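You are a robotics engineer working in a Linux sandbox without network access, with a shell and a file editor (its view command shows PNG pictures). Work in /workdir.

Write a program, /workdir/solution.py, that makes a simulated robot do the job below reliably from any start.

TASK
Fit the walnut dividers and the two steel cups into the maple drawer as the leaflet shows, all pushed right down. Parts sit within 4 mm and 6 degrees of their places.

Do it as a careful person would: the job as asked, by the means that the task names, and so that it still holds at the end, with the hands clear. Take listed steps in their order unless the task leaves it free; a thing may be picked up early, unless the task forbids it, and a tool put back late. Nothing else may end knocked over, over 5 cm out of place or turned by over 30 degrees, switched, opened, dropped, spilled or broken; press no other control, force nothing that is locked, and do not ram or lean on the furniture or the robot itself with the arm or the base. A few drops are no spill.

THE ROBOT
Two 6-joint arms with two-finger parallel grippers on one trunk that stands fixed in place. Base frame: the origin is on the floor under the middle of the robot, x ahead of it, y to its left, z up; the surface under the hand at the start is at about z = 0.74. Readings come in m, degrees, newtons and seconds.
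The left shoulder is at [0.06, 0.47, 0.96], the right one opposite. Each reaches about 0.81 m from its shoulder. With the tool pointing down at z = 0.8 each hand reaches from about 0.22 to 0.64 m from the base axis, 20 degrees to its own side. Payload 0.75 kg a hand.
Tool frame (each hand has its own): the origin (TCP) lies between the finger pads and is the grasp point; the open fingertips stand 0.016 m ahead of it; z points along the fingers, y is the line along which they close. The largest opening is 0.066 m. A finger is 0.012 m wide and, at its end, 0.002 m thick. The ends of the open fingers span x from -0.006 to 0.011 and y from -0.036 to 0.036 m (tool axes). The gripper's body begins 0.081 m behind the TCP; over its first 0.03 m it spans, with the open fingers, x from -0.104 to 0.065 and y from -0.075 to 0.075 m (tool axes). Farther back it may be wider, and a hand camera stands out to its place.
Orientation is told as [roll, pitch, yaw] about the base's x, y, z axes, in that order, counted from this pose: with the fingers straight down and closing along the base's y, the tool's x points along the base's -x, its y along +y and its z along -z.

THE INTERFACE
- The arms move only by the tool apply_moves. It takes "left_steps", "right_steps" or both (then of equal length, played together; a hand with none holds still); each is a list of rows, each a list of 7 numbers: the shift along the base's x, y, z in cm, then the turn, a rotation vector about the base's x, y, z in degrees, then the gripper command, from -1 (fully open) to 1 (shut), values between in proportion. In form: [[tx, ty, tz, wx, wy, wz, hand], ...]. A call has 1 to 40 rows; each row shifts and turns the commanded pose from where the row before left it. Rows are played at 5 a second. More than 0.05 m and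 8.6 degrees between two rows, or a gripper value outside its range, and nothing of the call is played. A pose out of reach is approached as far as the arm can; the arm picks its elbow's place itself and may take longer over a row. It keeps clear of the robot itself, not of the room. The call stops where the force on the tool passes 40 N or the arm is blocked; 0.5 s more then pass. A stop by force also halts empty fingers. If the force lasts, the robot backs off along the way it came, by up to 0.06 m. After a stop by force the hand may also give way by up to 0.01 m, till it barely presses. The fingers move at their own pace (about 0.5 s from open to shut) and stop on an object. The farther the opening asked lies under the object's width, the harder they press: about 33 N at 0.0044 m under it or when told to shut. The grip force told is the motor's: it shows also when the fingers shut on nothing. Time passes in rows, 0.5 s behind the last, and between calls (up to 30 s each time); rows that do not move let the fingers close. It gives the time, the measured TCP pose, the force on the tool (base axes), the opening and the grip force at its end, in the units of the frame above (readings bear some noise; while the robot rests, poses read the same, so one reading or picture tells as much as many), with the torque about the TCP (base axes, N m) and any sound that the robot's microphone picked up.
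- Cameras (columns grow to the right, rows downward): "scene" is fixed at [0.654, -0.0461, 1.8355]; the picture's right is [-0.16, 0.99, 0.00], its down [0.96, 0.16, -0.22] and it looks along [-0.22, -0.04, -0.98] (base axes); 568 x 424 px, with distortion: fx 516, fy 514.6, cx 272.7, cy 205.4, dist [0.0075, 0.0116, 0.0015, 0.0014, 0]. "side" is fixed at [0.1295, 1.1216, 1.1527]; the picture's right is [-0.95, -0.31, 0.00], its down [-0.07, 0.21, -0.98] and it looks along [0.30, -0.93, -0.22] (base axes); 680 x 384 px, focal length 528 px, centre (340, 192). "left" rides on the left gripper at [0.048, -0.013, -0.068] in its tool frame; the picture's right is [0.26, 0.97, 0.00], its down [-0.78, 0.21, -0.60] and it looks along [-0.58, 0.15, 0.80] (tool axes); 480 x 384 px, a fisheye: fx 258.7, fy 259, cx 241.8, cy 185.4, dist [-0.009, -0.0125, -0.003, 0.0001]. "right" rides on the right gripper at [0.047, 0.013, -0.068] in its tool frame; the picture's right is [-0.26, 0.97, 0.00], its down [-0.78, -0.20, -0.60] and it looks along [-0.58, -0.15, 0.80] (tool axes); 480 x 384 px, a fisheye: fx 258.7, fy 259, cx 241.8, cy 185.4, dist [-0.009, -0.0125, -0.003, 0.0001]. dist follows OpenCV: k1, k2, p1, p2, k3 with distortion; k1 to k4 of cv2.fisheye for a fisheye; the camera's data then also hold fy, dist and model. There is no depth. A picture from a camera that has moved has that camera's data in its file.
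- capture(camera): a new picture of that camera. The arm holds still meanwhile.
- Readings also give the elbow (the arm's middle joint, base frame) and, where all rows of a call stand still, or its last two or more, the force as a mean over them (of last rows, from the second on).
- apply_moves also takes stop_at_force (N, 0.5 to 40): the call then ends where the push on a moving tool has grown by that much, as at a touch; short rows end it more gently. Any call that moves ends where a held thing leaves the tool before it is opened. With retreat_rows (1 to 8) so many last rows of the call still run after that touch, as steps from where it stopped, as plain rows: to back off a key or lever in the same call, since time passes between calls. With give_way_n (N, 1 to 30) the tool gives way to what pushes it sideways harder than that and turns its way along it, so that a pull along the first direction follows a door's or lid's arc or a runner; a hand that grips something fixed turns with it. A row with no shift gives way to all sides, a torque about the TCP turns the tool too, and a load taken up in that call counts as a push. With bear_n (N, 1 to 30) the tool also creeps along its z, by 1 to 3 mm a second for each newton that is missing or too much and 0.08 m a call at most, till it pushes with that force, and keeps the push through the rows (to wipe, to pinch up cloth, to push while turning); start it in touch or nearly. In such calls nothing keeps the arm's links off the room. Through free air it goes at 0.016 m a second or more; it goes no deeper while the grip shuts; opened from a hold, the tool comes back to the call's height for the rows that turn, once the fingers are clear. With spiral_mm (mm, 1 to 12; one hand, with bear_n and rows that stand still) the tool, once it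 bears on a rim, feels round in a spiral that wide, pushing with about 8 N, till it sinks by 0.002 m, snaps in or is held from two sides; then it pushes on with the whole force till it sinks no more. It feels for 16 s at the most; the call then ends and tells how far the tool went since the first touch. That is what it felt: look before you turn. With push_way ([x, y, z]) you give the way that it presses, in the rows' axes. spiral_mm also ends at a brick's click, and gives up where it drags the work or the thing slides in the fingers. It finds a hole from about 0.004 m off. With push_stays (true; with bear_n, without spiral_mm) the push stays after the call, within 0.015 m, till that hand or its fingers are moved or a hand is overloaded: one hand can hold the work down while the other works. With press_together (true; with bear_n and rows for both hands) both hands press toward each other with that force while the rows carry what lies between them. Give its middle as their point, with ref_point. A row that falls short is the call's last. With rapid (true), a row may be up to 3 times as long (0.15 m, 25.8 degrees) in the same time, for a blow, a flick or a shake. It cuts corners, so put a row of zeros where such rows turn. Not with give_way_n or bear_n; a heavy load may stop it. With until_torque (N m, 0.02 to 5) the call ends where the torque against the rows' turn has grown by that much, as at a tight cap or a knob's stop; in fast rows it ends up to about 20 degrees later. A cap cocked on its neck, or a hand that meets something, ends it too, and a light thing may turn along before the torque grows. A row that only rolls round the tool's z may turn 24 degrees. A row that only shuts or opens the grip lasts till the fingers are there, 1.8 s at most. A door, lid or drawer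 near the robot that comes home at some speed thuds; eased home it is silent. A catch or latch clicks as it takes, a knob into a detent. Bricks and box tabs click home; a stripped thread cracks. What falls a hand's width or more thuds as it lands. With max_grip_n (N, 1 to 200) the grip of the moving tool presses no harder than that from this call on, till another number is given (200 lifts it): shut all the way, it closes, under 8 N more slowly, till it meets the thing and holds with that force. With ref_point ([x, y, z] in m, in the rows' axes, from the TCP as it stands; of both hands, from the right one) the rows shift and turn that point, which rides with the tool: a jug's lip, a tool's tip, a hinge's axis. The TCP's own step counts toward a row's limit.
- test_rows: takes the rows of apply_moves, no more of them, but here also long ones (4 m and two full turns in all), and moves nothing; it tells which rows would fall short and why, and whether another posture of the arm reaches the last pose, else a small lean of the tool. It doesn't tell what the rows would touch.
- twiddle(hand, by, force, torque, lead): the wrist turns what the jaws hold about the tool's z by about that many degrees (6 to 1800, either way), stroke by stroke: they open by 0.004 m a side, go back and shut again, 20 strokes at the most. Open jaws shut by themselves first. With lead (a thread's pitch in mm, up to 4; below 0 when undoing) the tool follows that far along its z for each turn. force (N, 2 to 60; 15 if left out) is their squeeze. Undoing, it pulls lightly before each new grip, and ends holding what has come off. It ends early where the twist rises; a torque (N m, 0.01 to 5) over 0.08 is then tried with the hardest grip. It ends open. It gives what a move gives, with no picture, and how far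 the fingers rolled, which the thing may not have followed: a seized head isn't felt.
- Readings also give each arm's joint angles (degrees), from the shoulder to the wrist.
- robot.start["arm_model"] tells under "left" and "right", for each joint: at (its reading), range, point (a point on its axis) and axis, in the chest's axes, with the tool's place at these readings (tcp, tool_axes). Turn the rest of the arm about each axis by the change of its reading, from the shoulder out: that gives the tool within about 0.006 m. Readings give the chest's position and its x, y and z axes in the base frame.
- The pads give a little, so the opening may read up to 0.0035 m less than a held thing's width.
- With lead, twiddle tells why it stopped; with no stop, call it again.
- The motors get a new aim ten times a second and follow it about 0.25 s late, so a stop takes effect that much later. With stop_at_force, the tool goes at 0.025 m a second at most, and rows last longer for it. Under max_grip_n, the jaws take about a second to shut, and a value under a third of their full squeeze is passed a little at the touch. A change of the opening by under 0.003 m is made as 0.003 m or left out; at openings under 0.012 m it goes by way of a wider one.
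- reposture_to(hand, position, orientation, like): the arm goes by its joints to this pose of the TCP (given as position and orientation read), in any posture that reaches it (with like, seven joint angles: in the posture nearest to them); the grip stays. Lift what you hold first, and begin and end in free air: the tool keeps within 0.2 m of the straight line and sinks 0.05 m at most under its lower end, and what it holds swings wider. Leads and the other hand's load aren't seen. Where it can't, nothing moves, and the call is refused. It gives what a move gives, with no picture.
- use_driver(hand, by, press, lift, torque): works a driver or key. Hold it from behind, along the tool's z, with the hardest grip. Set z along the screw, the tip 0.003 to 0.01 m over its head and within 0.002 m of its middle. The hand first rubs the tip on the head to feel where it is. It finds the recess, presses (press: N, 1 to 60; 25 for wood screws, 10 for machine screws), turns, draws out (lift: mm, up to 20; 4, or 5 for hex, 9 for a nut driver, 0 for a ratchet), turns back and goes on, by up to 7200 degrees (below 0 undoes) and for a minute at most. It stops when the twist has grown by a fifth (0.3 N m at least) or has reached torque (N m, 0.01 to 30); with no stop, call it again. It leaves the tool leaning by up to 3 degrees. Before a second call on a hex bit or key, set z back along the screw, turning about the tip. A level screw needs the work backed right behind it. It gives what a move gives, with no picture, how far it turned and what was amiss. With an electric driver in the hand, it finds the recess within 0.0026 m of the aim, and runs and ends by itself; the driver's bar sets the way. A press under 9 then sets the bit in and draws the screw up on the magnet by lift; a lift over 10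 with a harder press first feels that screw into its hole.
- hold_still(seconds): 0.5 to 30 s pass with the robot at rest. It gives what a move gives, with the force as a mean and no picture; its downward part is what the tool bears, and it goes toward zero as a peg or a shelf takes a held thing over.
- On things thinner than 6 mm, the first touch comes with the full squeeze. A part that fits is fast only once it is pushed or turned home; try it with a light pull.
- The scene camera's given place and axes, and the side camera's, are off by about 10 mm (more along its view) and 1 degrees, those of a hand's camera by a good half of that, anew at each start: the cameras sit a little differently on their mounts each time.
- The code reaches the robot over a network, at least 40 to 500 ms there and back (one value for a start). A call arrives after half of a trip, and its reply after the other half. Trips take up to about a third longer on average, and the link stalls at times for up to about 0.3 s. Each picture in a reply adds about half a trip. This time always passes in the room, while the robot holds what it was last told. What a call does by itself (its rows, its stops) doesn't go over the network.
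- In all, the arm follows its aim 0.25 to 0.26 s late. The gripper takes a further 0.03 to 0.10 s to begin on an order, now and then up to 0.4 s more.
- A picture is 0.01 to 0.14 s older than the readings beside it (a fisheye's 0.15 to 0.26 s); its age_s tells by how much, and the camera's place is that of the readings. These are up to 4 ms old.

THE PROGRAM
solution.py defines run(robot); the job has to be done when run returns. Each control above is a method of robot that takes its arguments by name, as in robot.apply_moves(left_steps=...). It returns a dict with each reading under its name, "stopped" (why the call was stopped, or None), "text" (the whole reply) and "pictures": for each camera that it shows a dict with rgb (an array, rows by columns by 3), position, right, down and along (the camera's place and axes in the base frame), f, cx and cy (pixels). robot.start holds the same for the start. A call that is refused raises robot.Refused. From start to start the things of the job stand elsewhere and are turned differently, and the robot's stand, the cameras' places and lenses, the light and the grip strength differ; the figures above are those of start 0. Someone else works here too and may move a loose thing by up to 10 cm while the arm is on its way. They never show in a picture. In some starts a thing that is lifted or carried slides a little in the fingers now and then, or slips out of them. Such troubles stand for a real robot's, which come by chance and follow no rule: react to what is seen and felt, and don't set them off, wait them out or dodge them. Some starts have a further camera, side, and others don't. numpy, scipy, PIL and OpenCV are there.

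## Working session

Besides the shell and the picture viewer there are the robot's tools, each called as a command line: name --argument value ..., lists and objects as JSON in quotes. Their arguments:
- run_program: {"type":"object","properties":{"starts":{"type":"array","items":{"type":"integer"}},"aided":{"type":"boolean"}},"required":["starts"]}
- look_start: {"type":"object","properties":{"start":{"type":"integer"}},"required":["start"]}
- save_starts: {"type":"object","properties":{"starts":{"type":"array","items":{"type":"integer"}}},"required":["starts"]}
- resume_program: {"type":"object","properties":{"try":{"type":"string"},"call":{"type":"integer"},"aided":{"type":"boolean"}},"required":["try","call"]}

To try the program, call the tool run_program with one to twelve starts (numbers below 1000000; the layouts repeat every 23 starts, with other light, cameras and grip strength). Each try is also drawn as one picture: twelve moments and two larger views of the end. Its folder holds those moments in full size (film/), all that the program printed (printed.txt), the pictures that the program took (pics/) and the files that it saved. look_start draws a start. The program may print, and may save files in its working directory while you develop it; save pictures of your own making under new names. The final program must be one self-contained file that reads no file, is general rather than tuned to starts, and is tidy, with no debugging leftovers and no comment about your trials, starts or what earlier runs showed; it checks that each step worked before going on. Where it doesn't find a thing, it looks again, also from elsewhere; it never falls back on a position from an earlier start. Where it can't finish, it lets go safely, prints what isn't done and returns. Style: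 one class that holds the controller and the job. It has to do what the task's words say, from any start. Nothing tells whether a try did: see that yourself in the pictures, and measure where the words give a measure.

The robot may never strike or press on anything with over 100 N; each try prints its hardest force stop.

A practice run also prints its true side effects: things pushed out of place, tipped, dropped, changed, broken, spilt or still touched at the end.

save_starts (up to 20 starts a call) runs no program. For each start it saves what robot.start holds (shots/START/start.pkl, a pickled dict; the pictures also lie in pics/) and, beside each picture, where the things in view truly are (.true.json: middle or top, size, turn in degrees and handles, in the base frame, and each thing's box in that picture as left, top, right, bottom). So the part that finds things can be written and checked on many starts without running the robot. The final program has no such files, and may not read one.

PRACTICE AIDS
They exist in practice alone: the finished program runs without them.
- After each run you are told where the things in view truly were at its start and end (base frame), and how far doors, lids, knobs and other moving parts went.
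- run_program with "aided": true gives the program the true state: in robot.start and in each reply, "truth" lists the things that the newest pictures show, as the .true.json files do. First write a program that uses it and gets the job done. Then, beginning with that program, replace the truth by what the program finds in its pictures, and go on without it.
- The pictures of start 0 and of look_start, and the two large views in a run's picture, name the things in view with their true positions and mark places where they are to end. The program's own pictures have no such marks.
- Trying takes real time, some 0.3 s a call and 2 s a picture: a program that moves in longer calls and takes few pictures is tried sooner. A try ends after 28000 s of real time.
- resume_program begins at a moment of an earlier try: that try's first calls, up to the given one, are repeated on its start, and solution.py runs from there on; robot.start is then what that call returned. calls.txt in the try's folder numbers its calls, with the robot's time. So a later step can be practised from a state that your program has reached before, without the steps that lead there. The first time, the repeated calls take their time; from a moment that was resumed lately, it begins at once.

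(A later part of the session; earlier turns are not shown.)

```bash
cd /workdir && cat src/c_find.py src/c_hunt.py
```

```text
    # Finding: a thing's pattern is slid and turned over the picture, as it looks from straight above.

    def cues(self, shot, height):
        """What a picture shows on the chart's cells at a height in mm, as maps from 0 to 1."""
        points = apply(inverse(shot.camera.pose), CHART + [0, 0, height * MM])
        pixels = project(shot.picture, points).astype(np.float32)
        colours = cv2.remap(shot.image, pixels, None, cv2.INTER_LINEAR)
        seen = cv2.remap(shot.clear.astype(np.uint8), pixels, None, cv2.INTER_NEAREST) * (points[..., 2] > 0)
        suits, logs = self.materials(colours), np.log(colours + 0.025)
        blue = (logs[..., 2] - logs[..., 0]) * seen
        usual = np.percentile(blue[(seen > 0) & (colours[..., 1] > 0.3)], 94)
        nearby = cv2.blur(cv2.dilate(cv2.blur(blue, (7, 7)), np.ones((25, 25), np.uint8)), (15, 15))
        table = ramp(blue - np.clip(nearby, usual - 0.12, usual), -0.17, -0.06) * ramp(logs[..., 1], -1.4, -1.05)
        ridge = cv2.morphologyEx(logs[..., 1], cv2.MORPH_TOPHAT, np.ones((5, 5), np.uint8))
        maps = dict(wood=np.maximum(suits[MAPLE], suits[WALNUT]), walnut=suits[WALNUT], table=table, seen=1.0,
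                    lit=suits[MAPLE] * ramp(logs[..., 1], -0.55, -0.05), paint=suits[PAINT] * ramp(logs[..., 1], -0.2, 0.25),
                    steel=suits[STEEL] * (1 - table), rim=suits[STEEL] * ramp(ridge, 0.05, 0.6))
        return {name: values * seen for name, values in maps.items()}

    def pattern(self, thing):
        """Layers of cue, height, margin and rectangles (middles and half sizes), in mm, and the turns to try."""
        u, v = HALF_U + WALL / 2, HALF_V + WALL / 2
        if thing.kind == "drawer":
            return [("lit", RIM, 10, [(0, v, u, 7), (0, -v, u, 7), (u, 0, 7, v)]),
                    ("paint", PLATE, 14, [(-u - 16, 0, 10, 137)])], range(0, 360, 3)
        if thing.kind == "cup":
            return [("steel", 55, 20, [(0, 0, 28, 28)]),
                    ("rim", 72, 7, [(26, 0, 2, 27), (-26, 0, 2, 27), (0, 26, 27, 2), (0, -26, 27, 2)])], range(0, 90, 5)
        bars = [(*part.local[:2, 3] / MM, PART_SIZES[part.kind][0] / 2, 7) for part in self.family(thing)]
        return [("walnut", 42, 16, bars), ("wood", 6, 15, [(0, 0, *RESTS[thing.kind][0])] + bars)], range(0, 360, 4)

    def vacant(self, shot, thing, height):
        """Which cells of the chart, at a height in mm, lie over the table and are seen clear of the other things."""
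        back, free = inverse(shot.camera.pose), np.ones(shot.clear.shape, np.float32)
        for other in self.things:
            for body in {other, *self.family(other)} - {thing}:
                corners = apply(back @ body.pose, np.array([corner for box in body.shape.boxes for corner in product(*box.T)]))
                cv2.fillConvexPoly(free, cv2.convexHull(project(shot.picture, corners).astype(np.int32)), float(other is thing))
        pixels = project(shot.picture, apply(back, CHART + [0, 0, height * MM])).astype(np.float32)
        return cv2.remap(free, pixels, None, cv2.INTER_NEAREST) * self.on_table(CHART, -20 * MM)

    def on_table(self, points, margin):
        low, high = self.table_top
        return ((points[..., :2] > low + margin) & (points[..., :2] < high - margin)).all(-1)

    def sightings(self, shot, thing):
        """The few level poses on the table at which a thing's pattern stands out most."""
        layers, yaws = self.pattern(thing)
        vacant, scores = self.vacant(shot, thing, layers[0][1]), np.ones((len(yaws), *CHART.shape[:2]), np.float32)
        for cue, height, margin, rectangles in layers:
            values = self.cues(shot, height)[cue].astype(np.float32)
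            middles, halves = np.array(rectangles).reshape(-1, 2, 2).transpose(1, 0, 2)
            reach = int((np.linalg.norm(np.abs(middles) + halves, axis=1).max() + margin) * MM / CELL)
            cells = np.moveaxis(np.mgrid[-reach:reach + 1, -reach:reach + 1], 0, -1) * CELL / MM
            for score, yaw in zip(scores, yaws):
                outside = (np.abs((cells @ turn(z=yaw * DEG)[:2, :2])[:, :, None] - middles) - halves).max(3).min(2)
                inside = ramp(outside, 1.5, -1.5)
                band = (1 - inside) * (outside < margin)
                score *= np.maximum(cv2.filter2D(values, -1, inside / inside.sum() - band / band.sum()), 0.01)
                if cue == layers[0][0]:
                    score *= ramp(cv2.filter2D(vacant, -1, inside / inside.sum()), 0.5, 0.85)
        poses, least = [], max(0.5 * scores.max(), 0.015)
        while len(poses) < 4 and scores.max() > least:
            index, row, column = np.unravel_index(scores.argmax(), scores.shape)
            poses.append(shift(*CHART[row, column]) @ turn(z=yaws[index] * DEG) @ shift(z=-thing.shape.boxes[:, 0, 2].min()))
            alike = np.abs((np.subtract(yaws, yaws[index]) + 180) % 360 - 180) < 100
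            scores[alike, max(row - 12, 0):row + 13, max(column - 12, 0):column + 13] = 0
        return poses

    def outline_table(self, shot):
        """Puts the table where its outline holds the most blue."""
        blue = cv2.boxFilter(self.cues(shot, 0)["table"] ** 2, -1, np.round(TABLE_SIZE[::-1] / CELL).astype(int), borderType=cv2.BORDER_CONSTANT)
        self.table_top = CHART.reshape(-1, 3)[blue.argmax(), :2] + np.outer((-0.5, 0.5), TABLE_SIZE)

    def place_leaflet(self, shot):
        """Stands the leaflet beyond the drawer, where its outline parts paper from the rest most clearly."""
        corners = np.array([(55, -210, 265), (-97, -210, 0), (-97, 210, 0), (55, 210, 265)]) * MM
        border, middle = np.linspace(corners, np.roll(corners, 1, 0), 16).reshape(-1, 3), corners.mean(0)
        points = np.vstack([middle + (border - middle) * scale for scale in (0.94, 0.975, 1.025, 1.06)])
        poses = np.array([shift(*self.drawer.pose[:2, 3], TABLE) @ shift(x, y) @ turn(z=yaw * DEG) for x, y, yaw in
                          product(np.arange(0.22, 0.42, 0.008), np.arange(-0.25, 0.25, 0.01), range(-9, 10, 3))])
        seen = inverse(shot.camera.pose) @ poses
        pixels = project(shot.picture, points @ seen[:, :3, :3].transpose(0, 2, 1) + seen[:, None, :3, 3]).astype(np.float32)
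        paper = cv2.remap(self.materials(shot.image)[PAINT], pixels, None, cv2.INTER_NEAREST, borderMode=cv2.BORDER_REPLICATE)
        scores = paper @ np.repeat([1, -1], len(points) // 2)
        self.things.append(self.add("leaflet", None, poses[scores.argmax()], 0, 0))

    def locate(self, thing, shot):
        """Puts a thing where a picture shows it best, with the camera's error; tells whether it was there."""
        before = self.remember()
        best, least = before, self.enough(thing) - 0.1
        for pose in self.sightings(shot, thing):
            self.recall(before)
            self.settle(thing, None, pose, (4, 4, 0.3), (0.1, 0.1, 3))
            link = np.eye(len(self.doubt))
            link[thing.slot] += np.diag([1, 1, 0, 0, 0, 1]) @ np.linalg.solve(
                carry(pose, pose[:3, 3]), self.levers(shot.camera, pose[:3, 3]))
            self.doubt = link @ self.doubt @ link.T
            share = self.fit(shot, self.family(thing))
            if share > least:
                best, least = self.remember(), share + 0.12
            if least > 1:
                break
        self.recall(best)
        self.things += [thing] * (best is not before and thing not in self.things)
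        return best is not before

    # Hunting: poses of a fallen part are bred for how well they cover what the other things leave unexplained.

    def evidence(self, shot, part):
        """A camera's place, and for its rays to the chart's cells: their votes for a missing part, and how far they get."""
        more = [thing for thing in self.things if thing.kind in ("leaflet", *RESTS)]
        hits = [self.surfaces(shot.camera, cells.reshape(-1, 3), more)[:2] for cells in np.array_split(CHART, 30)]
        nearest, material = np.hstack(hits).reshape(2, *CHART.shape[:2])
        cues, cue = self.cues(shot, 0), "steel" if part.kind == "cup" else "walnut"
        if cue == "steel":
            on_mat = (np.abs(CHART - self.drawer.pose[:3, 3])[..., :2] < MAT).all(-1)
            plain = (nearest >= 1) & ~on_mat & self.on_table(CHART, 25 * MM)
        else:
            plain = np.where(nearest < 1, material == MAPLE, self.on_table(CHART, -10 * MM))
        votes = np.minimum(2 * cues[cue] - cues["seen"], cv2.erode(np.uint8(plain), np.ones((3, 3), np.uint8)))
        return shot.camera.pose[:3, 3], np.dstack([votes, np.minimum(nearest, 1.1)]).astype(np.float32)

    def rate(self, part, poses, views, hardness):
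        """How many votes a part covers at each of poses, less for lying high or inside other things."""
        size = np.array(PART_SIZES[part.kind]) * MM
        counts, turned = np.ceil(size / (size.max() / 40 + 4 * MM)), poses[:, :3, :3].transpose(0, 2, 1)
        points, normals = [], []
        for normal in (*np.eye(3), *-np.eye(3)):
            face = list(product(*[[out / 2] if out else (np.arange(count) + 0.5) / count - 0.5 for out, count in zip(normal, counts)]))
            points += face
            normals += [normal * size[1] / size / len(face)] * len(face)
        points, normals = (points * size @ turned + poses[:, None, :3, 3]).astype(np.float32), (np.array(normals) @ turned).astype(np.float32)
        scores = hardness * np.minimum(self.clearance(part.shape, poses, [part]) + MM, 0) - 2 * (poses[:, 2, 3] - TABLE)
        for eye, maps in views:
            rays = points - eye.astype(np.float32)
            way = np.maximum(rays[..., 2] / np.float32(TABLE - eye[2]), 0.2)
            cells = (rays[..., 1::-1] / way[..., None] + (eye - CHART[0, 0])[1::-1].astype(np.float32)) / CELL
            votes, nearest = np.moveaxis(cv2.remap(maps, cells, None, cv2.INTER_LINEAR), -1, 0)
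            areas = np.maximum(-(normals * rays).sum(2), 0) / np.linalg.norm(rays, axis=2) / way ** 2
            scores += (areas * votes * (way < nearest + 0.005)).sum(1)
        return scores

    def hunt(self, part, views):
        """The best few distinct poses of a part in some views."""
        random, size, seeds = np.random.default_rng(0), np.array(PART_SIZES[part.kind]) * MM, []
        for eye, maps in views:
            odds = np.maximum(cv2.blur(maps[..., 0], (3, 3)), 0).ravel() ** 2 + 1e-9
            for cell in CHART.reshape(-1, 3)[random.choice(len(odds), 3000 // len(views), p=odds / odds.sum())]:
                lying = (turn(x=np.pi / 2), turn(), turn(y=np.pi / 2))[random.choice(3, p=(0.6, 0.3, 0.1))]
                height = np.abs(lying[2, :3]) @ size / 2 + 0.08 * random.random() ** 3
                seeds.append(shift(*cell + (eye - cell) * height / (eye[2] - TABLE)) @ turn(z=random.uniform(0, np.pi))
                             @ turn(*random.normal(size=2) * 0.3 * random.random()) @ lying)
        poses = np.array(seeds)[np.argsort(-self.rate(part, np.array(seeds), views, 4))[:24]]
        for reach, hardness in zip(np.geomspace(24, 3, 24) * MM, np.geomspace(4, 30, 24)):
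            steps = random.normal(size=(24, 50, 6)) * (random.random((24, 50, 6)) < 0.5) * np.linspace(0, reach, 50)[:, None]
            trials = np.tile(np.eye(4), (24, 50, 1, 1))
            trials[..., :3, 3] = steps[..., :3]
            trials[..., :3, :3] = Rotation.from_rotvec((steps[..., 3:] * spin(part.kind)).reshape(-1, 3)).as_matrix().reshape(24, 50, 3, 3)
            trials = poses[:, None] @ trials
            scores = self.rate(part, trials.reshape(-1, 4, 4), views, hardness).reshape(24, 50)
            poses = trials[np.arange(24), scores.argmax(1)]
        found, box = [], bulk([block(*PART_SIZES[part.kind])])
        corners = np.array(list(product(*box.boxes[0].T)))
        for pose in poses[np.argsort(-scores.max(1))]:
            if all((np.abs(apply(inverse(other) @ pose, corners)) - size / 2).max() > 7 * MM for other in found):
                found.append(pose)
        return found[:6]

    def identify(self, part, shots, views):
        """Puts a part where its edges suit two of three pictures best; tells whether it was found."""
        trials = [part.home, *[(self.drawer, place.local) for place in self.places if place.kind == part.kind and not place.part]]
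        if part.kind == "cup":
            trials += [(None, pose) for shot in shots for pose in self.sightings(shot, part)[:2]]
        trials += [(None, each) for pose in self.hunt(part, views[:1])[:1] + self.hunt(part, views)
                   for each in sorted((pose, pose @ turn(x=np.pi)), key=lambda each: -each[2, 2])]
        before = self.remember()
        best, least = before, self.enough(part)
        for parent, local in trials:
            self.recall(before)
            self.settle(part, parent, local, 0.3, 0)
            self.loosen(part, 1.5 if parent else 4)
            shares = []
            for shot in shots:
                memory = self.remember()
                shares.append(self.fit(shot, [part]))
                if shares[-1] < self.enough(part) - 0.1:
                    self.recall(memory)
            share = np.mean(sorted(shares)[1:])
            if share > least:
                best, least = self.remember(), share + (0.08 if parent else 0.01)
        self.recall(best)
        return best is not before

    def retrieve(self, part, scene):
        """Finds a stray part: where it was taken from, in a seat or lying anywhere on the table."""
        self.mislay(part)
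        above = self.evidence(scene, part)
        for guess in (self.hunt(part, [above])[0], shift(*part.last[:2, 3], TABLE + 0.03), *[shift(0.45, y, TABLE) for y in (0, 0.3, -0.3)]):
            self.settle(part, None, guess, 0, 0)
            for arm in sorted(self.arms, key=lambda arm: arm.side * guess[1, 3]):
                self.watch(arm, guess[:3, 3], np.array([0.5, -0.5 * arm.side, -0.7]))
            self.settle(part, None, NOWHERE, 0, 0)
            shots = [self.shoot(arm.camera) for arm in self.arms]
            for shot in shots:
                self.confirm(shot, self.drawer, (0,))
            if self.identify(part, [*shots, scene], [above, *[self.evidence(shot, part) for shot in shots]]):
                break
        else:
            raise Failure(f"a {NAMES[part.kind]} that was dropped or moved was not found")
        if part.parent:
            self.strays.remove(part)
        if part.parent is self.drawer:
            self.judge(part, min(self.places, key=lambda place: np.linalg.norm(place.local[:2, 3] - part.local[:2, 3])))
        for arm in self.arms:
            self.park(arm)

    def mislay(self, part):
        """Takes note that it is not known where a part is."""
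        if part.pose[2, 3] > 0:
            part.last = part.pose
        self.things = [thing for thing in self.things if thing is not part]
        self.strays += [part] * (part not in self.strays)
        self.settle(part, None, NOWHERE, 0, 0)
```

```bash
cd /workdir && cat src/d_move.py src/e_plan.py
```

```text
    # Moving: paths are joint angles, and the commands make up for the joints' sag and friction.

    def send(self, arm, rows, **options):
        """Plays rows and takes in the readings; raises if the arm was stopped or lost what it held."""
        for first in range(0, len(rows), 40):
            reply = self.robot.apply_moves(**{arm.name + "_steps": [[*map(float, row), arm.grip] for row in rows[first:first + 40]]}, **options)
            for each in self.arms:
                angles = backward(each, self.reading(reply, each.name))
                travel = np.abs(angles - each.angles) @ [1, 1, 1, 0.3, 0.5, 0.15]
                self.doubt[each.slot, each.slot] += np.eye(6) * (0.13 * DEG) ** 2 * travel
                each.angles, each.gap, each.force = angles, reply[each.name + "_finger_gap"], np.array(reply[each.name + "_wrist_force"])
            self.refresh()
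            if reply["stopped"]:
                arm.aim = command(arm, arm.angles, 0)[0]
                raise Setback(f"the {arm.name} arm was stopped: {reply['stopped']}")

    def play(self, arm, path, pressing=False):
        """Moves an arm along a path, and learns from where it stops unless it may have been pressing."""
        rows, start, anchor, leads = [], arm.angles, arm.angles, arm.leads
        for angles in path - arm.errors:
            moved = np.abs(angles - anchor) > 0.06 * DEG
            leads, anchor = np.where(moved, np.sign(angles - anchor), leads), np.where(moved, angles, anchor)
            aim = command(arm, angles, leads)[0]
            twist = twist_between(arm.aim, aim) / np.repeat([0.01, DEG], 3)
            pieces = int(max(np.linalg.norm(twist[:3]) / 4.8, np.linalg.norm(twist[3:]) / 8.4)) + 1
            rows += [twist / pieces] * pieces
            arm.aim = aim
        self.send(arm, rows + [np.zeros(6)])
        middle, friction = command(arm, arm.angles, 0)
        lags = np.clip((backward(arm, arm.aim) - backward(arm, middle)) / friction, -1, 1)
        arm.leads = np.where(np.abs(arm.angles - start) > friction, leads, lags)
        if not pressing:
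            miss = twist_between(command(arm, arm.angles, arm.leads)[0], arm.aim)
            arm.bias = arm.bias + miss * (0.3 + 0.6 * ramp(np.linalg.norm(miss[:3]), 3.5 * MM, 8 * MM))

    def open_to(self, arm, gap):
        grip = float(np.clip(1 - 2 * gap / FULL_GAP, -1, 1))
        if grip != arm.grip:
            arm.grip = grip
            self.send(arm, [np.zeros(6)] * 2)

    def follow(self, arm, poses, pressing=False):
        """Takes the tool through poses; only on the way up may it leave them where its joints end."""
        path = backward(arm, poses)
        reached = np.clip(path, JOINT_RANGE[0] - 7 * DEG, JOINT_RANGE[1] + 5 * DEG)
        if (reached != path).any() and poses[-1, 2, 3] < arm.pose[2, 3] + 20 * MM:
            raise Setback(f"the {arm.name} arm does not reach")
        self.play(arm, reached, pressing)

    def slide(self, arm, goal, step=20 * MM, pressing=False):
        """Takes the tool to goal along a straight line."""
        twist = twist_between(arm.pose, goal)
        count = int(max(np.linalg.norm(twist[:3]) / step, np.linalg.norm(twist[3:]) / (5 * DEG))) + 1
        self.follow(arm, np.array([motion(twist * (i + 1) / count, arm.pose[:3, 3]) @ arm.pose for i in range(count)]), pressing)

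    def clearance(self, shape, poses, ignore=()):
        """The gap, up to 6 cm, between shape at each of poses and the things that are not in a hand."""
        gaps = np.full(len(poses), 60 * MM)
        for thing in self.nodes:
            if thing.shape and thing.kind != "hand" and thing not in ignore and thing.parent not in self.arms:
                hulls = [Record(boxes=np.array([[s.boxes[:, 0].min(0), s.boxes[:, 1].max(0)]])) for s in (shape, thing.shape)]
                near = distance(hulls[0], poses, hulls[1], thing.pose) < gaps
                if near.any():
                    gaps[near] = np.minimum(gaps[near], distance(shape, poses[near], thing.shape, thing.pose))
        return gaps

    def other(self, arm):
        return self.arms[arm is self.arms[0]]

    def apart(self, arm, path, drop=0.0):
        """The gap between the two arms at each posture of path, with the other one so much lower."""
        other = self.other(arm)
        beside = self.pieces(other, [other.angles + other.errors])
        return np.min([distance(*own, shape, shift(z=-drop) @ poses[0])
                       for own, (shape, poses) in product(self.pieces(arm, path), beside)], 0)

    def pieces(self, arm, path):
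        """The shapes of the hand, the forearm and the load, with their poses along path."""
        tools, _, forearms = map(np.array, zip(*[forward(arm, angles) for angles in path]))
        load = [(arm.held.shape, tools @ arm.held.local)] if arm.held else []
        return [(arm.shape, tools), (self.shapes["forearm"], forearms), *load]

    def room(self, arm, path):
        """The gap that an arm leaves to everything else at each posture of path."""
        return np.min([self.clearance(*piece) for piece in self.pieces(arm, path)] + [self.apart(arm, path)], 0)

    def travel(self, arm, goal):
        """Takes the tool to goal by the first of some joint paths that keeps clear of everything."""
        start, end = arm.angles + arm.errors, backward(arm, goal)
        other = self.other(arm)
        if not other.held and min(self.apart(arm, [end]), self.apart(arm, [end], -0.1), self.apart(arm, [(start + end) / 2])) < 40 * MM:
            self.park(other)
        needed = min(25 * MM, 0.75 * self.room(arm, [start, end]).min())
        up, back = np.array([0, -12, 0, 0, 12, 0]) * DEG, np.array([0, -28, 35, 0, -7, 0]) * DEG
        random = np.random.default_rng(0)
        exits, entries = ([here, here + up, here + back, here + up + back, backward(arm, pose @ shift(z=-90 * MM))]
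                          for here, pose in ((start, arm.pose), (end, goal)))
        detours = (start + end) / 2 + back + random.normal(size=(40, 6)) * [0.2, 0.2, 0.3, 0.4, 0.3, 1.0]
        routes = [[], *product(exits, entries), *product(detours), *product(exits[-1:], detours, entries[-1:])]
        paths = []
        for route in routes:
            stops, path = [start, *[np.clip(stop, *JOINT_RANGE) for stop in route], end], []
            for a, b in zip(stops, stops[1:]):
                path += list(np.linspace(a, b, int(np.linalg.norm((b - a) * [2.2, 2.2, 1.8, 1, 1.2, 1]) / (6.5 * DEG)) + 2)[1:])
            paths.append(np.array(path))
        for path in sorted(paths, key=len):
            if self.room(arm, path).min() >= needed:
                return self.play(arm, path)
        raise Setback(f"the {arm.name} arm finds no free way")

    def park(self, arm):
        goal = shift(*arm.shoulder) @ shift(0.17, 0.1 * arm.side, 0.12) @ turn(y=np.pi)
        if np.linalg.norm(goal[:3, 3] - arm.pose[:3, 3]) > 50 * MM:
            self.travel(arm, goal)

    def watch(self, arm, target, facing, drop=0.0):
        """Takes an arm's camera to where it sees target along facing or against it, clear of the other arm's way down."""
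        eye = shift(*arm.camera.local[:3, 3]) @ turn(x=arm.camera.local[1, 3] / 0.1, y=-14 * DEG)
        options = np.array(list(product(np.arange(0, 360, 15), (25, 38, 50), (0, 30, 150, 180, 210, 330), (0.2, 0.25, 0.31))))
        angles = np.c_[options[:, 0], 90 + options[:, 1], options[:, 2]]
        sights = np.tile(np.eye(4), (len(options), 1, 1))
        sights[:, :3, :3] = Rotation.from_euler("ZYZ", angles, degrees=True).as_matrix()
        sights[:, :3, 3] = target - options[:, 3:] * sights[:, :3, 2]
        tools = np.concatenate([sights @ inverse(eye), arm.pose[None]])
        sights, postures = tools @ eye, backward(arm, tools)
        lines = target - sights[:, :3, 3]
        ranges = np.linalg.norm(lines, axis=1)
        costs = (strain(arm, tools) + 4 * (1 - np.abs(lines @ facing) / ranges) + 8 * np.abs(ranges - 0.2) + 2 * np.abs(sights[:, 2, 1])
                 + 20 * (1 - (lines * sights[:, :3, 2]).sum(1) / ranges) + 0.15 * np.linalg.norm(postures - arm.angles, axis=1))
        costs[-1] -= 0.6
        for index in np.argsort(costs)[:min(150, np.isfinite(costs).sum())]:
            posture = postures[index:index + 1]
            if min(self.room(arm, posture), self.apart(arm, posture, drop), self.apart(arm, posture, drop / 2)) > 35 * MM:
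                if index < len(options):
                    self.open_to(arm, FULL_GAP)
                    self.travel(arm, tools[index])
                return
        self.park(arm)

    # Planning: which hand takes a part where, and whether it has to be handed over.

    def grips(self, kind, fallen=False):
        """Tool poses in a part's axes that pinch solid wood or steel near its top or an end, with their widths and costs."""
        length, thickness, height = np.array(PART_SIZES[kind]) * MM
        yaws = (0, 90, 180, 270) if kind == "cup" else (0, 180)
        edges = [(turn(z=yaw * DEG) @ shift(z=height / 2 - depth * MM), thickness, length, extra) for yaw, (depth, extra) in
                 product(yaws[:len(yaws) // 2], ((3, 0), (18, 0)) if kind == "cup" else ((10, 0), (4, 1.0)))]
        edges += [(turn(y=np.pi) @ edge, *rest) for edge, *rest in edges[kind == "cup"::2] if fallen]
        edges += [(turn(z=yaw * DEG) @ turn(y=np.pi / 2) @ shift(z=length / 2 - 8 * MM), thickness, height, 1.0) for yaw in yaws]
        if kind == "cup":
            edges += [(turn(z=yaw * DEG) @ shift(0, (length - SHEET * MM) / 2, height / 2 - depth * MM), SHEET * MM, length, extra)
                      for yaw, (depth, extra) in product(yaws, ((3, 0.3), (-1, 1.5)))]
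        shape, grips = self.shapes[kind], []
        for edge, width, span, extra in edges:
            spacing, stride = (5 * MM, 7.5) if span == length < 0.1 else (10 * MM, 7.5 if span == length else 15)
            steps = int((span / 2 - 10 * MM) / spacing + 1e-6)
            poses = np.array([edge @ turn(z=yaw * DEG) @ shift(step * spacing) @ turn(y=np.pi + lean * DEG)
                              for yaw, lean, step in product((0, 180), np.arange(-75, 76, stride), range(-steps, steps + 1))])
            tilts, levers = np.arccos(np.clip(-poses[:, 2, 2], -1, 1)) / DEG, np.cross(poses[:, :3, 3], poses[:, :3, 1])[:, 2]
            costs = extra + (np.minimum(tilts, 60 + tilts / 2) / 35) ** 2 + (WEIGHTS[kind] * levers / 0.03) ** 2 + (levers / length) ** 2
            pads = np.array([(x * MM, width / 2 - 0.5 * MM, z * MM, 1) for x, z in ((0, 5), (0, 15), (-7, 6), (7, 6))])
            points = (poses @ pads.T).transpose(0, 2, 1)[:, :, None, :3]
            points[:, 2:, :, 2] = np.clip(points[:, 2:, :, 2], MM - height / 2, height / 2 - MM)
            sound = ((points >= shape.boxes[:, 0]) & (points <= shape.boxes[:, 1])).all(3).any(2).all(1)
            sound &= ((tilts < 121) | fallen) & (WEIGHTS[kind] * np.abs(levers) < 0.12)
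            sound &= distance(hand_shape(openings(width)[0]), poses, shape, np.eye(4)) > MM
            sound &= distance(hand_shape(width, fingers=False), poses, shape, np.eye(4)) > 6 * MM
            grips += [(pose, width, cost) for pose, cost in zip(poses[sound], costs[sound])]
        return np.rec.array(grips + (self.flat_grips(kind) if fallen and kind != "cup" else []), GRIP)

    @staticmethod
    def flat_grips(kind):
        """Grips for a divider that lies flat: the fingertips pinch its two long edges, clear of the notches."""
        length, thickness, height = PART_SIZES[kind]
        notches = {"long": (-CROSS_U, -SHORT_U, SHORT_U, CROSS_U), "cross": LONG_V}.get(kind, ())
        spots = [x for x in range(-70, 71, 10) if abs(x) < length / 2 - 8 and all(abs(x - at) > 12 for at in notches)]
        return [(turn(x=side * np.pi / 2) @ shift(x * MM, 0, (5 + 6 * abs(np.sin(lean)) - thickness / 2) * MM) @ turn(z=yaw)
                 @ turn(y=np.pi + lean) @ shift(-2 * MM, 0, -16 * MM), height * MM, 4 + (lean / 0.25) ** 2 + (WEIGHTS[kind] * x / 15) ** 2)
                for side, yaw, lean, x in product((-1, 1), (0, np.pi), np.arange(-30, 31, 10) * DEG, spots)]

    def grip_costs(self, arm, part, pose, grips, rise, placing=False):
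        """What it costs an arm to hold a part at pose, and that much higher, by each grip; infinite where it cannot."""
        tools = pose @ grips.pose
        costs = np.maximum(strain(arm, tools), strain(arm, shift(z=rise) @ tools))
        sweep = 0 if upright(pose) else 65
        costs = np.maximum(costs, strain(arm, tools @ shift(z=-sweep * MM)))
        for width in np.unique(grips.width):
            free = np.isfinite(costs) & (grips.width == width)
            gaps = openings(width)[1:] if placing else (openings(width)[0], width)
            room = np.min([self.clearance(hand_shape(gap, sweep=sweep), tools[free], [part]) for gap in gaps], 0)
            costs[free] += np.where(room > 2 * MM, ramp(room, 9 * MM, 2 * MM), np.inf)
        return costs

    def place_options(self, arm, part, place, grips):
        """For each grip: the cost of fitting the part with it, the part's pose in the drawer and its height on release."""
        costs, choices = np.full(len(grips), np.inf), [None] * len(grips)
        turns = {"cross": (0,), "cup": (0, 90, 180, 270)}.get(part.kind, (0, 180))
        for yaw, lift in product(turns, np.array([0, 5, 10, 14, 18, 24]) * MM):
            local, better = place.local @ turn(z=yaw * DEG), np.flatnonzero(costs > 120 * lift)
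            found = 120 * lift + self.grip_costs(arm, part, shift(z=lift) @ self.drawer.pose @ local, grips[better],
                                                 place.mouth + HOVER - lift, placing=True)
            for index in better[found < costs[better]]:
                choices[index] = Record(place=place, local=local, lift=lift)
            costs[better] = np.minimum(costs[better], found)
        return costs, choices

    def reachable(self, kind):
        """Tells whether some hand can hold a part of a kind in each of the places that are left for it."""
        part, grips = next(part for part in self.parts if part.kind == kind and part.parent is not self.drawer), self.grips(kind)
        return all(any(self.place_options(arm, part, place, grips)[0].min() < 7 for arm in self.arms)
                   for place in self.places if place.kind == kind and not place.part)

    @staticmethod
    def pairs(grips, totals, limit, margin):
        """The pairs of grips with which two hands can meet and part with some margin, by rising total cost up to limit."""
        order = np.flatnonzero(totals < limit)
        order, body = order[np.argsort(totals.flat[order])], hand_shape(0, fingers=False, sweep=70)
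        for batch in np.split(order, range(2000, len(order), 2000)):
            first, second = np.unravel_index(batch, totals.shape)
            relative = inverse(grips.pose[first]) @ grips.pose[second]
            gaps = distance(body, relative, body, np.eye(4))
            for widths in product(np.unique(grips.width), repeat=2):
                chosen = (gaps > margin) & (grips.width[first] == widths[0]) & (grips.width[second] == widths[1])
                gaps[chosen] = distance(hand_shape(openings(widths[1])[0], sweep=70), relative[chosen],
                                        hand_shape(openings(widths[0])[1], sweep=70), np.eye(4))
            yield from zip(first[gaps > margin], second[gaps > margin])

    def meeting(self, part, giver, first, taker, second):
        """The best pose over the table at which two hands can hold a part at these tool poses, or None."""
        middle, downward = (first[:3, 3] + second[:3, 3]) / 2, first[:3, 2] + second[:3, 2]
        poses = MEETINGS @ frame(Rotation.align_vectors([[0, 0, -1]], [downward])[0].as_matrix()) @ shift(*-middle)
        hands = (giver, first), (taker, second)
        costs = 10 * (MEETINGS[:, 2, 3] - TABLE) + sum(
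            np.maximum(strain(arm, poses @ grip), strain(arm, poses @ grip @ shift(z=-70 * MM))) for arm, grip in hands)
        for pose in poses[np.argsort(costs)[:min(30, np.isfinite(costs).sum())], None]:
            own, other = ([(hand_shape(FULL_GAP), pose @ grip),
                           (self.shapes["forearm"], forward(arm, backward(arm, pose[0] @ grip))[2][None])] for arm, grip in hands)
            if (all(distance(*piece, shape, at[0]) > 35 * MM for piece, (shape, at) in list(product(own, other))[1:])
                    and all(self.clearance(*piece, [part]) > 35 * MM for piece in (own[0], other[0], (part.shape, pose)))):
                return pose[0]
        return None

    def relay(self, grips, puts):
        """Each arm's costs of fitting a part by each grip if it may hand it over once more."""
        costs = [put.copy() for put in puts]
        for own, put in zip(costs, puts[::-1]):
            good = np.flatnonzero(np.isfinite(put))
            good = good[np.argsort((grips.cost + put)[good])][:600]
            totals = np.full((len(grips), len(grips)), np.inf)
            totals[:, good[::len(good) // 40 + 1]] = (2.5 + grips.cost + put)[good[::len(good) // 40 + 1]]
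            for first, second in self.pairs(grips, totals, 100, 9 * MM):
                own[first] = min(own[first], totals[first, second])
        return costs

    def route(self, part, grips, picks, options):
        """The cheapest way for a part to one place, given each arm's costs of the grips; it may begin with a hand-over."""
        best, (puts, seats) = Record(cost=100.0, part=part, giver=None), zip(*options)
        for arm, pick, put, seat in zip(self.arms, picks, puts, seats):
            index = np.argmin(pick + put)
            if pick[index] + put[index] < best.cost:
                best = Record(cost=pick[index] + put[index], part=part, giver=arm, taker=arm, first=grips[index], seat=seat[index])
        margins = (8 * MM, 6 * MM, 4 * MM) if part.parent in self.arms else (8 * MM,)
        for _ in range(3):
            for margin, (giver, pick, put) in product(margins, zip(self.arms, picks, puts[::-1])):
                totals = 2.5 + (8 - margin / MM) / 2 + 0.5 * pick[:, None] + grips.cost + put
                for first, second in islice(self.pairs(grips, totals, best.cost, margin), 30):
                    meeting = self.meeting(part, giver, grips.pose[first], self.other(giver), grips.pose[second])
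                    if meeting is not None:
                        best = Record(cost=totals[first, second], part=part, giver=giver, taker=self.other(giver),
                                      first=grips[first], second=grips[second], meeting=meeting, seat=None)
                        break
            if best.giver or not np.isfinite(picks).any():
                break
            puts = self.relay(grips, puts)
        return best

    def plan(self, kind):
        """The route of the next part of a kind, such that the other one keeps a good route too."""
        parts = [part for part in self.parts if part.kind == kind and part.parent is not self.drawer]
        places = [place for place in self.places if place.kind == kind and not place.part]
        holder = next((arm for arm in self.arms if arm.held), None)
        grips = self.grips(kind, not holder and any(part in self.strays and not upright(part.pose) for part in parts))
        alike = sum((grips.pose[:, :3, :3] * pose[:3, :3]).sum((1, 2)) > 1 + 2 * np.cos(20 * DEG) for pose in self.shunned)
        grips.cost += 3 * np.maximum(alike - 1, 0)
        if holder:
            skew = np.linalg.norm(twist_between(holder.intended, inverse(holder.held.local))[3:])
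            grips = np.rec.array([(inverse(holder.held.local), holder.width, np.inf), *grips.tolist()], GRIP)
        puts = [[self.place_options(arm, parts[0], place, grips) for arm in self.arms] for place in places]
        routes = []
        for part in parts:
            if holder and part is holder.held:
                picks = np.full((2, len(grips)), np.inf)
                picks[self.arms.index(holder), 0] = (skew / (8 * DEG)) ** 2
            else:
                picks = [grips.cost + self.grip_costs(arm, part, part.pose, grips, 60 * MM) for arm in self.arms]
            routes.append([self.route(part, grips, picks, each) for each in puts])
        shares = min(([row[index] for row, index in zip(routes, order)] for order in permutations(range(len(places)))),
                     key=lambda chosen: sum(route.cost for route in chosen))
        best = min((route for route in shares if not holder or route.part is holder.held),
                   key=lambda route: (not route.giver, route.part not in self.strays, route.cost))
        if not best.giver:
            raise Setback(f"no hand can bring the {NAMES[kind]} to its place")
        return best
```

```bash
cd /workdir && cat src/f_job.py
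```

```text
    # Looking: the estimate is confirmed before each step, and what is not there is sought.

    def loosen(self, thing, amount):
        """Allows that a thing has moved by about amount mm in the ways that are open to it."""
        if thing.parent in self.arms:
            across = np.abs(thing.local[1, :3])
            shifts, turns = 1 - 0.92 * across, 0.08 + 1.4 * across
        elif thing in self.strays and not thing.parent and thing.pose[2, 2] < 1 - 1e-6:
            shifts, turns = (0.8, 0.8, 0.8), 0.8 * spin(thing.kind) * MM / DEG
        elif not thing.parent:
            shifts, turns = (1, 1, 0), (0, 0, 1.5 if thing.kind == "cup" else 0.3)
        elif thing.parent is self.drawer:
            shifts, turns = (0.15, 0.1, 1), (0.15, 30 / PART_SIZES[thing.kind][0], 0.05)
        else:
            shifts, turns = (1, 0.5, 0.05), (1.2, 0.05, 0.2)
        self.unsettle(thing, amount * np.array(shifts), amount * np.array(turns))

    @staticmethod
    def enough(thing):
        """The share of a thing's edges that a picture has to show."""
        return 0.52 if thing.kind == "cup" else 0.62

    def confirm(self, shot, thing, amounts=(0, 4, 12)):
        """Fits a thing to a picture, as having been moved by one of amounts if that suits better; tells whether it is there."""
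        before = self.remember()
        best, least = before, self.enough(thing)
        for amount in amounts[:None if thing.parent or thing is self.drawer else 2]:
            self.recall(before)
            self.loosen(thing, amount)
            share = self.fit(shot, self.family(thing))
            if share > least + 0.008 * amount:
                best, least = self.remember(), share + 0.07
            if least > 0.85:
                break
        self.recall(best)
        return best is not before

    def look(self, arm, part, slip=1.0):
        """Fits the drawer and a part that is going into it to the pictures of both hands; tells whether the part was seen."""
        self.loosen(self.drawer, 0.2)
        self.loosen(part, slip)
        side, own = (self.shoot(each.camera) for each in (self.other(arm), arm))
        if not any([self.confirm(shot, self.drawer) for shot in (side, own)]):
            raise Setback("the drawer is not where it was")
        seen = self.confirm(side, part, (0, 4, 12, 20))
        return self.confirm(own, part, (0,) if seen else (0, 4, 12)) or seen

    def seek(self, thing):
        """Finds a thing with the scene camera, or else with the free hands from several places."""
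        if self.locate(thing, self.shoot(self.scene)):
            return
        for y, arm in product((0.1, 0.4, -0.1), self.arms):
            if not arm.held:
                self.travel(arm, shift(0.33, y * arm.side, 1.04) @ turn(y=np.pi))
                if self.locate(thing, self.shoot(arm.camera)):
                    return self.park(arm)
        raise Failure(f"the {NAMES[thing.kind]} was not found")

    def survey(self):
        """Finds all things from above, then lets each hand's camera see the drawer."""
        for arm in self.arms:
            self.park(arm)
        shot = self.shoot(self.scene)
        self.outline_table(shot)
        for kind in ("drawer", *RESTS, "cup", "cup"):
            thing = self.add(kind, None, NOWHERE, 0, 0)
            if kind == "drawer":
                self.drawer = thing
            elif kind == "cup":
                self.parts.append(thing)
            elif kind in RESTS:
                self.parts += [self.add(each, thing, shift(x * MM, y * MM, 31 * MM), (1, 0.4, 0.2), (0.5, 0.1, 0.2))
                               for each, x, y in RESTS[kind][1]]
            self.seek(thing)
            if kind == "drawer":
                self.place_leaflet(shot)
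        for arm in self.arms:
            shots = [self.shoot(arm.camera, self.robot.start["pictures"][arm.name])]
            for back, aside, height, yaw in ((0.14, 0.1, 1.0, 0), (0.08, 0.06, 0.93, -30)):
                self.travel(arm, shift(self.drawer.pose[0, 3] - back, self.drawer.pose[1, 3] + aside * arm.side, height)
                            @ turn(z=yaw * DEG * arm.side) @ turn(y=np.pi))
                shots.append(self.shoot(arm.camera))
                if len(shots) == 2:
                    self.calibrate(arm.camera, shots)
                if not self.confirm(shots[-1], self.drawer):
                    self.park(arm)
                    self.seek(self.drawer)
            self.park(arm)
        self.nearest_x = self.drawer.pose[0, 3] - 42 * MM
        for part in self.parts:
            part.home = part.parent, part.local

    # The job.

    def take(self, arm, part, grip, away):
        """Comes at a part from the direction away, closes on it by the given grip and checks the hold."""
        self.open_to(arm, openings(grip.width)[0])
        self.travel(arm, shift(*away * 65 * MM) @ part.pose @ grip.pose)
        rest = part.parent if part.parent and part.parent.kind in RESTS else None
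        for thing in filter(None, (rest, part)):
            self.loosen(thing, 2)
        flat = abs(grip.pose[2, 1]) > 0.9
        for step, height in enumerate((28 * MM, 0, -6 * MM * flat)):
            shot = self.shoot(arm.camera)
            if rest and len(self.family(rest)) > 1:
                self.confirm(shot, rest)
            elif not step:
                self.confirm(shot, self.drawer, (0,))
            if not self.confirm(shot, part) and step < 2:
                self.shunned.append(grip.pose)
                if len(self.shunned) > 1 and part.parent not in self.arms:
                    self.mislay(part)
                raise Setback(f"the {NAMES[part.kind]} is not where it should be")
            goal = shift(*away * height) @ part.pose @ grip.pose
            if np.linalg.norm(twist_between(arm.pose, goal)[:3]) > 2 * MM:
                self.slide(arm, goal, pressing=flat)
        self.open_to(arm, 0)
        if abs(arm.gap - grip.width + 1.5 * MM) > 3 * MM:
            self.shunned.append(grip.pose)
            raise Setback(f"the {arm.name} hand missed the {NAMES[part.kind]}")
        error = twist_between(inverse(grip.pose), inverse(arm.pose) @ part.pose) * [1, 0, 1, 0, 1, 0]
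        across = np.abs(grip.pose[:3, 1])
        self.settle(part, arm, motion(error, inverse(grip.pose)[:3, 3]) @ inverse(grip.pose), 1.2 - 0.9 * across, 0.4 + 1.1 * across)
        arm.held, arm.width, arm.intended = part, grip.width, grip.pose
        self.things, self.strays = ([thing for thing in things if thing is not part] for things in (self.things, self.strays))

    def pick(self, plan):
        arm, part = plan.giver, plan.part
        part.home = part.parent, part.local
        self.take(arm, part, plan.first, np.array([0, 0, 1.0]) if upright(part.pose) else -(part.pose @ plan.first.pose)[:3, 2])
        self.slide(arm, shift(z=70 * MM) @ arm.pose)
        if not self.holds(arm):
            raise Setback(f"the {NAMES[part.kind]} did not come along")

    def holds(self, arm):
        """Sees how the part sits in the hand, and tells whether it is there: by the opening, unless it is too thin."""
        self.loosen(arm.held, 1.5)
        seen = self.confirm(self.shoot(arm.camera), arm.held)
        return arm.gap > max(arm.width - 4.5 * MM, 0.4 * MM) or seen and arm.width < 5 * MM

    def hand_over(self, plan):
        giver, taker, part = plan.giver, plan.taker, plan.part
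        self.travel(giver, plan.meeting @ inverse(part.local))
        self.take(taker, part, plan.second, -(part.pose @ plan.second.pose)[:3, 2])
        giver.held = None
        self.open_to(giver, openings(giver.width)[1] + 6 * MM)
        self.slide(giver, giver.pose @ shift(z=-70 * MM))
        self.park(giver)
        if not self.holds(taker):
            raise Setback(f"the {NAMES[part.kind]} did not change hands")

    def offsets(self, part, local):
        """Where a part's two lower ends are from their seats: along, across and up."""
        length, _, height = np.array(PART_SIZES[part.kind]) * MM
        ends = np.array([[-length / 2, 0, -height / 2], [length / 2, 0, -height / 2]])
        return apply(inverse(self.drawer.pose @ local) @ part.pose, ends) - ends

    def wiggle(self, arm, seat, ends, goal, size):
        """Lowers the held part from the heights of its ends to goal, circling so that it drops in where it can."""
        length, _, tall = np.array(PART_SIZES[arm.held.kind]) * MM
        slope = np.clip(ends[0] - ends[1], -4 * MM, 4 * MM)
        poses, rows = [], 36
        for row, height in enumerate(np.linspace(ends.max() - abs(slope) / 2, goal, rows), 1):
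            swing = size * min(1, row / 3, (rows - row) / 3)
            foot = shift(0.8 * swing * np.sin(row * 0.8), swing * np.sin(row * 1.2), height - tall / 2)
            poses.append(foot @ turn(y=slope / length * (1 - row / rows), z=swing / max(length, 0.12) * np.sin(row * 0.5)) @ shift(z=tall / 2))
        self.follow(arm, self.drawer.pose @ seat.local @ np.array(poses) @ inverse(arm.held.local), pressing=True)

    def lower(self, arm, seat, height, pressing=False):
        """Takes the held part straight to a height over its seat."""
        self.slide(arm, self.drawer.pose @ seat.local @ shift(z=height) @ inverse(arm.held.local), (5 if pressing else 10) * MM, pressing)

    def sink(self, arm, seat):
        """Works the held part down past each edge on which it may catch; tells whether it got all the way."""
        part, stalls = arm.held, 0
        bottom = max(seat.lift - MM, 0) or -4 * MM
        for _ in range(16):
            ends = self.offsets(part, seat.local)[:, 2]
            top = ends.max()
            if ends.mean() < seat.lift + 1.5 * MM and top < seat.lift + 4 * MM:
                return True
            if stalls > 1 and top < min(seat.place.gates[-1] - FLARE, 25 * MM):
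                return True
            if stalls > 3:
                break
            gate = max(gate for gate in (*seat.place.gates, -1) if gate < top + FLARE + 2 * MM)
            if stalls or top < gate + 9 * MM:
                goal = max(np.clip(gate - FLARE - 5 * MM, top - 15 * MM, top - 8 * MM), bottom)
                self.wiggle(arm, seat, ends + MM, goal, (1.3 + 0.4 * stalls) * MM)
            else:
                goal = max(ends.mean() - 22 * MM, gate + 3 * MM, bottom)
                self.lower(arm, seat, goal, pressing=True)
            self.look(arm, part)
            stalls = stalls + 1 if self.offsets(part, seat.local)[:, 2].max() > goal + max(0.33 * (top - goal), 4 * MM) else 0
        return False

    def insert(self, arm, seat):
        """Fits the held part into its seat, unless it has slid in the fingers so that its route has to be planned anew."""
        part, place, hold = arm.held, seat.place, inverse(arm.held.local)
        mouth = self.drawer.pose @ seat.local @ shift(z=place.mouth)
        self.travel(arm, shift(z=HOVER) @ mouth @ hold)
        self.watch(self.other(arm), mouth[:3, 3], mouth[:3, 1], place.mouth + HOVER)
        if not self.look(arm, part, 3):
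            raise Setback(f"the {NAMES[part.kind]} is not seen in the hand")
        if np.linalg.norm((part.local @ hold)[:3, 3]) > 5 * MM:
            return
        for _ in range(2):
            for height in (14 * MM, 4 * MM):
                self.lower(arm, seat, place.mouth + height)
                self.look(arm, part)
            if self.sink(arm, seat):
                break
        else:
            raise Setback(f"the {NAMES[part.kind]} did not go in")
        self.open_to(arm, openings(arm.width)[1])
        arm.held, place.local, self.shunned = None, seat.local, []
        self.settle(part, self.drawer, seat.local, (0.6, 0.4, 0), (0.5, 0, 0.2))
        self.slide(arm, shift(z=75 * MM) @ arm.pose)
        self.open_to(arm, FULL_GAP)
        self.look(arm, part, 2)
        if not self.judge(part, place):
            raise Setback(f"the {NAMES[part.kind]} is not right down")

    def judge(self, part, place):
        """Counts a place as filled if a part that is in it is right down, else the part as stray."""
        if self.offsets(part, place.local)[:, 2].max() < 3 * MM:
            place.part = part
        else:
            self.settle(part, None, part.pose, 2, 1)
            self.strays.append(part)
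        return place.part is part

    def advance(self, kind):
        """Takes the next part of a kind one step on: into a hand, into the other hand or into the drawer."""
        if self.drawer.pose[0, 3] > self.nearest_x + 8 * MM and not self.reachable(kind):
            return self.draw_nearer()
        plan = self.plan(kind)
        if not plan.giver.held:
            self.pick(plan)
        elif plan.taker is not plan.giver:
            self.hand_over(plan)
        else:
            self.insert(plan.taker, plan.seat)

    def back_off(self):
        """Takes the hands out of what they have reached into, and the empty ones out of the way."""
        for arm in sorted(self.arms, key=lambda arm: bool(arm.held)):
            if arm.held and not self.holds(arm):
                print(f"the {NAMES[arm.held.kind]} has left the {arm.name} hand")
                self.mislay(arm.held)
                arm.held = None
            if not arm.held and arm.grip > 0.99:
                self.open_to(arm, min(arm.gap + 14 * MM, FULL_GAP))
            posture = [arm.angles + arm.errors]
            if not arm.held and self.apart(arm, posture) < 25 * MM:
                self.slide(arm, arm.pose @ shift(z=-60 * MM))
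            elif min(self.clearance(*piece)[0] for piece in self.pieces(arm, posture)) < 25 * MM:
                self.slide(arm, frame(arm.pose[:3, :3], np.r_[arm.pose[:2, 3], TABLE + 0.17]))
            if not arm.held:
                self.park(arm)

    def recover(self, kind):
        """Sees where everything is now; the drawer and the parts of a kind have to be found."""
        self.back_off()
        shot = self.shoot(self.scene)
        for thing in list(self.things):
            if thing.kind != "leaflet" and self.family(thing):
                self.loosen(thing, 2)
                needed = kind in [part.kind for part in self.family(thing)] and not self.strays
                if self.confirm(shot, thing, (0, 4)):
                    continue
                if thing is self.drawer:
                    self.unsettle(self.scene, 4, 0.4)
                if self.locate(thing, shot):
                    continue
                if needed and thing.kind == "cup":
                    self.mislay(thing)
                elif needed or thing is self.drawer:
                    self.seek(thing)
        if not any(arm.held for arm in self.arms):
            for part in list(self.strays):
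                self.retrieve(part, shot)

    def draw_nearer(self):
        """Hooks a hand behind the drawer's near wall and draws it a little towards the robot."""
        walls = np.array([(-HALF_U - WALL, 0, PLATE), (HALF_U, 0, RIM), (0, HALF_V, RIM), (0, -HALF_V, RIM)]) * MM
        hook = shift(*min(apply(self.drawer.pose, walls), key=lambda point: point[0])) @ shift(32 * MM, 0, 3 * MM) @ turn(y=np.pi)
        arm = min(self.arms, key=lambda arm: strain(arm, hook) + strain(arm, shift(-0.06) @ hook) + 100 * bool(arm.held))
        self.open_to(arm, 0)
        self.travel(arm, shift(z=60 * MM) @ hook)
        self.confirm(self.shoot(arm.camera), self.drawer)
        stroke = min(self.drawer.pose[0, 3] - self.nearest_x, 45 * MM)
        self.slide(arm, hook, 6 * MM)
        goal, lag = shift(-stroke - 25 * MM) @ hook, 0.0
        for _ in range(3):
            self.slide(arm, shift(-lag) @ goal, 4 * MM, pressing=True)
            lag = min(lag + arm.pose[0, 3] - goal[0, 3], 25 * MM)
            if arm.pose[0, 3] < goal[0, 3] + 4 * MM:
                break
        drawn = hook[0, 3] - arm.pose[0, 3] - 25 * MM
        for step in (shift(15 * MM), shift(z=70 * MM)):
            self.slide(arm, step @ arm.pose, pressing=True)
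        self.drawer.local = shift(-drawn) @ self.drawer.local
        self.loosen(self.drawer, 8)
        self.refresh()
        self.open_to(arm, FULL_GAP)
        if not self.confirm(self.shoot(arm.camera), self.drawer):
            raise Setback("the drawer is not where it was drawn to")

    def set_down(self, arm):
        """Stands what a hand holds on a free spot of the table."""
        part = arm.held
        height = PART_SIZES[part.kind][2] / 2 * MM
        spots = CHART[::10, ::10]
        poses = np.array([shift(*spot) @ turn(z=yaw * DEG) @ shift(z=height) for spot, yaw in
                          product(spots[self.on_table(spots, 65 * MM)], range(0, 360, 30))])
        tools, table = poses @ inverse(part.local), [node for node in self.nodes if node.kind == "table"]
        room = np.minimum(self.clearance(part.shape, poses, table), self.clearance(hand_shape(FULL_GAP), tools))
        costs = strain(arm, tools) + strain(arm, shift(z=0.1) @ tools) - np.minimum(room, 25 * MM) / (5 * MM)
        best = np.argmin(costs + np.linalg.norm(poses[:, :2, 3] - self.drawer.pose[:2, 3], axis=1))
        self.travel(arm, shift(z=0.1) @ tools[best])
        self.slide(arm, tools[best], 10 * MM, pressing=True)
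        self.open_to(arm, openings(arm.width)[0])
        arm.held = None
        self.settle(part, None, poses[best], 3, 2)
        self.slide(arm, shift(z=0.1) @ arm.pose)

    def fit_all(self):
        """Fills the places in the leaflet's order, through a few setbacks for each if need be."""
        tries, troubled = Counter(), False
        while place := next((place for place in self.places if not place.part), None):
            stage = sum(bool(place.part) for place in self.places)
            tries[stage] += 1
            if tries[stage] > 24:
                raise Failure(f"a {NAMES[place.kind]} could not be fitted")
            try:
                (self.recover if troubled else self.advance)(place.kind)
                troubled = False
            except Setback as setback:
                print(f"{setback}; looking again")
                tries[stage] += 1
                troubled = True

    def run(self):
        try:
            self.survey()
            self.fit_all()
        except Failure as failure:
            missing = ", ".join(NAMES[place.kind] for place in self.places if not place.part)
            print(f"Stopped because {failure}. Not fitted: {missing}.")
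        for step, arm in product((self.set_down, self.park), self.arms):
            if step == self.park or arm.held:
                with suppress(Failure):
                    step(arm)
```

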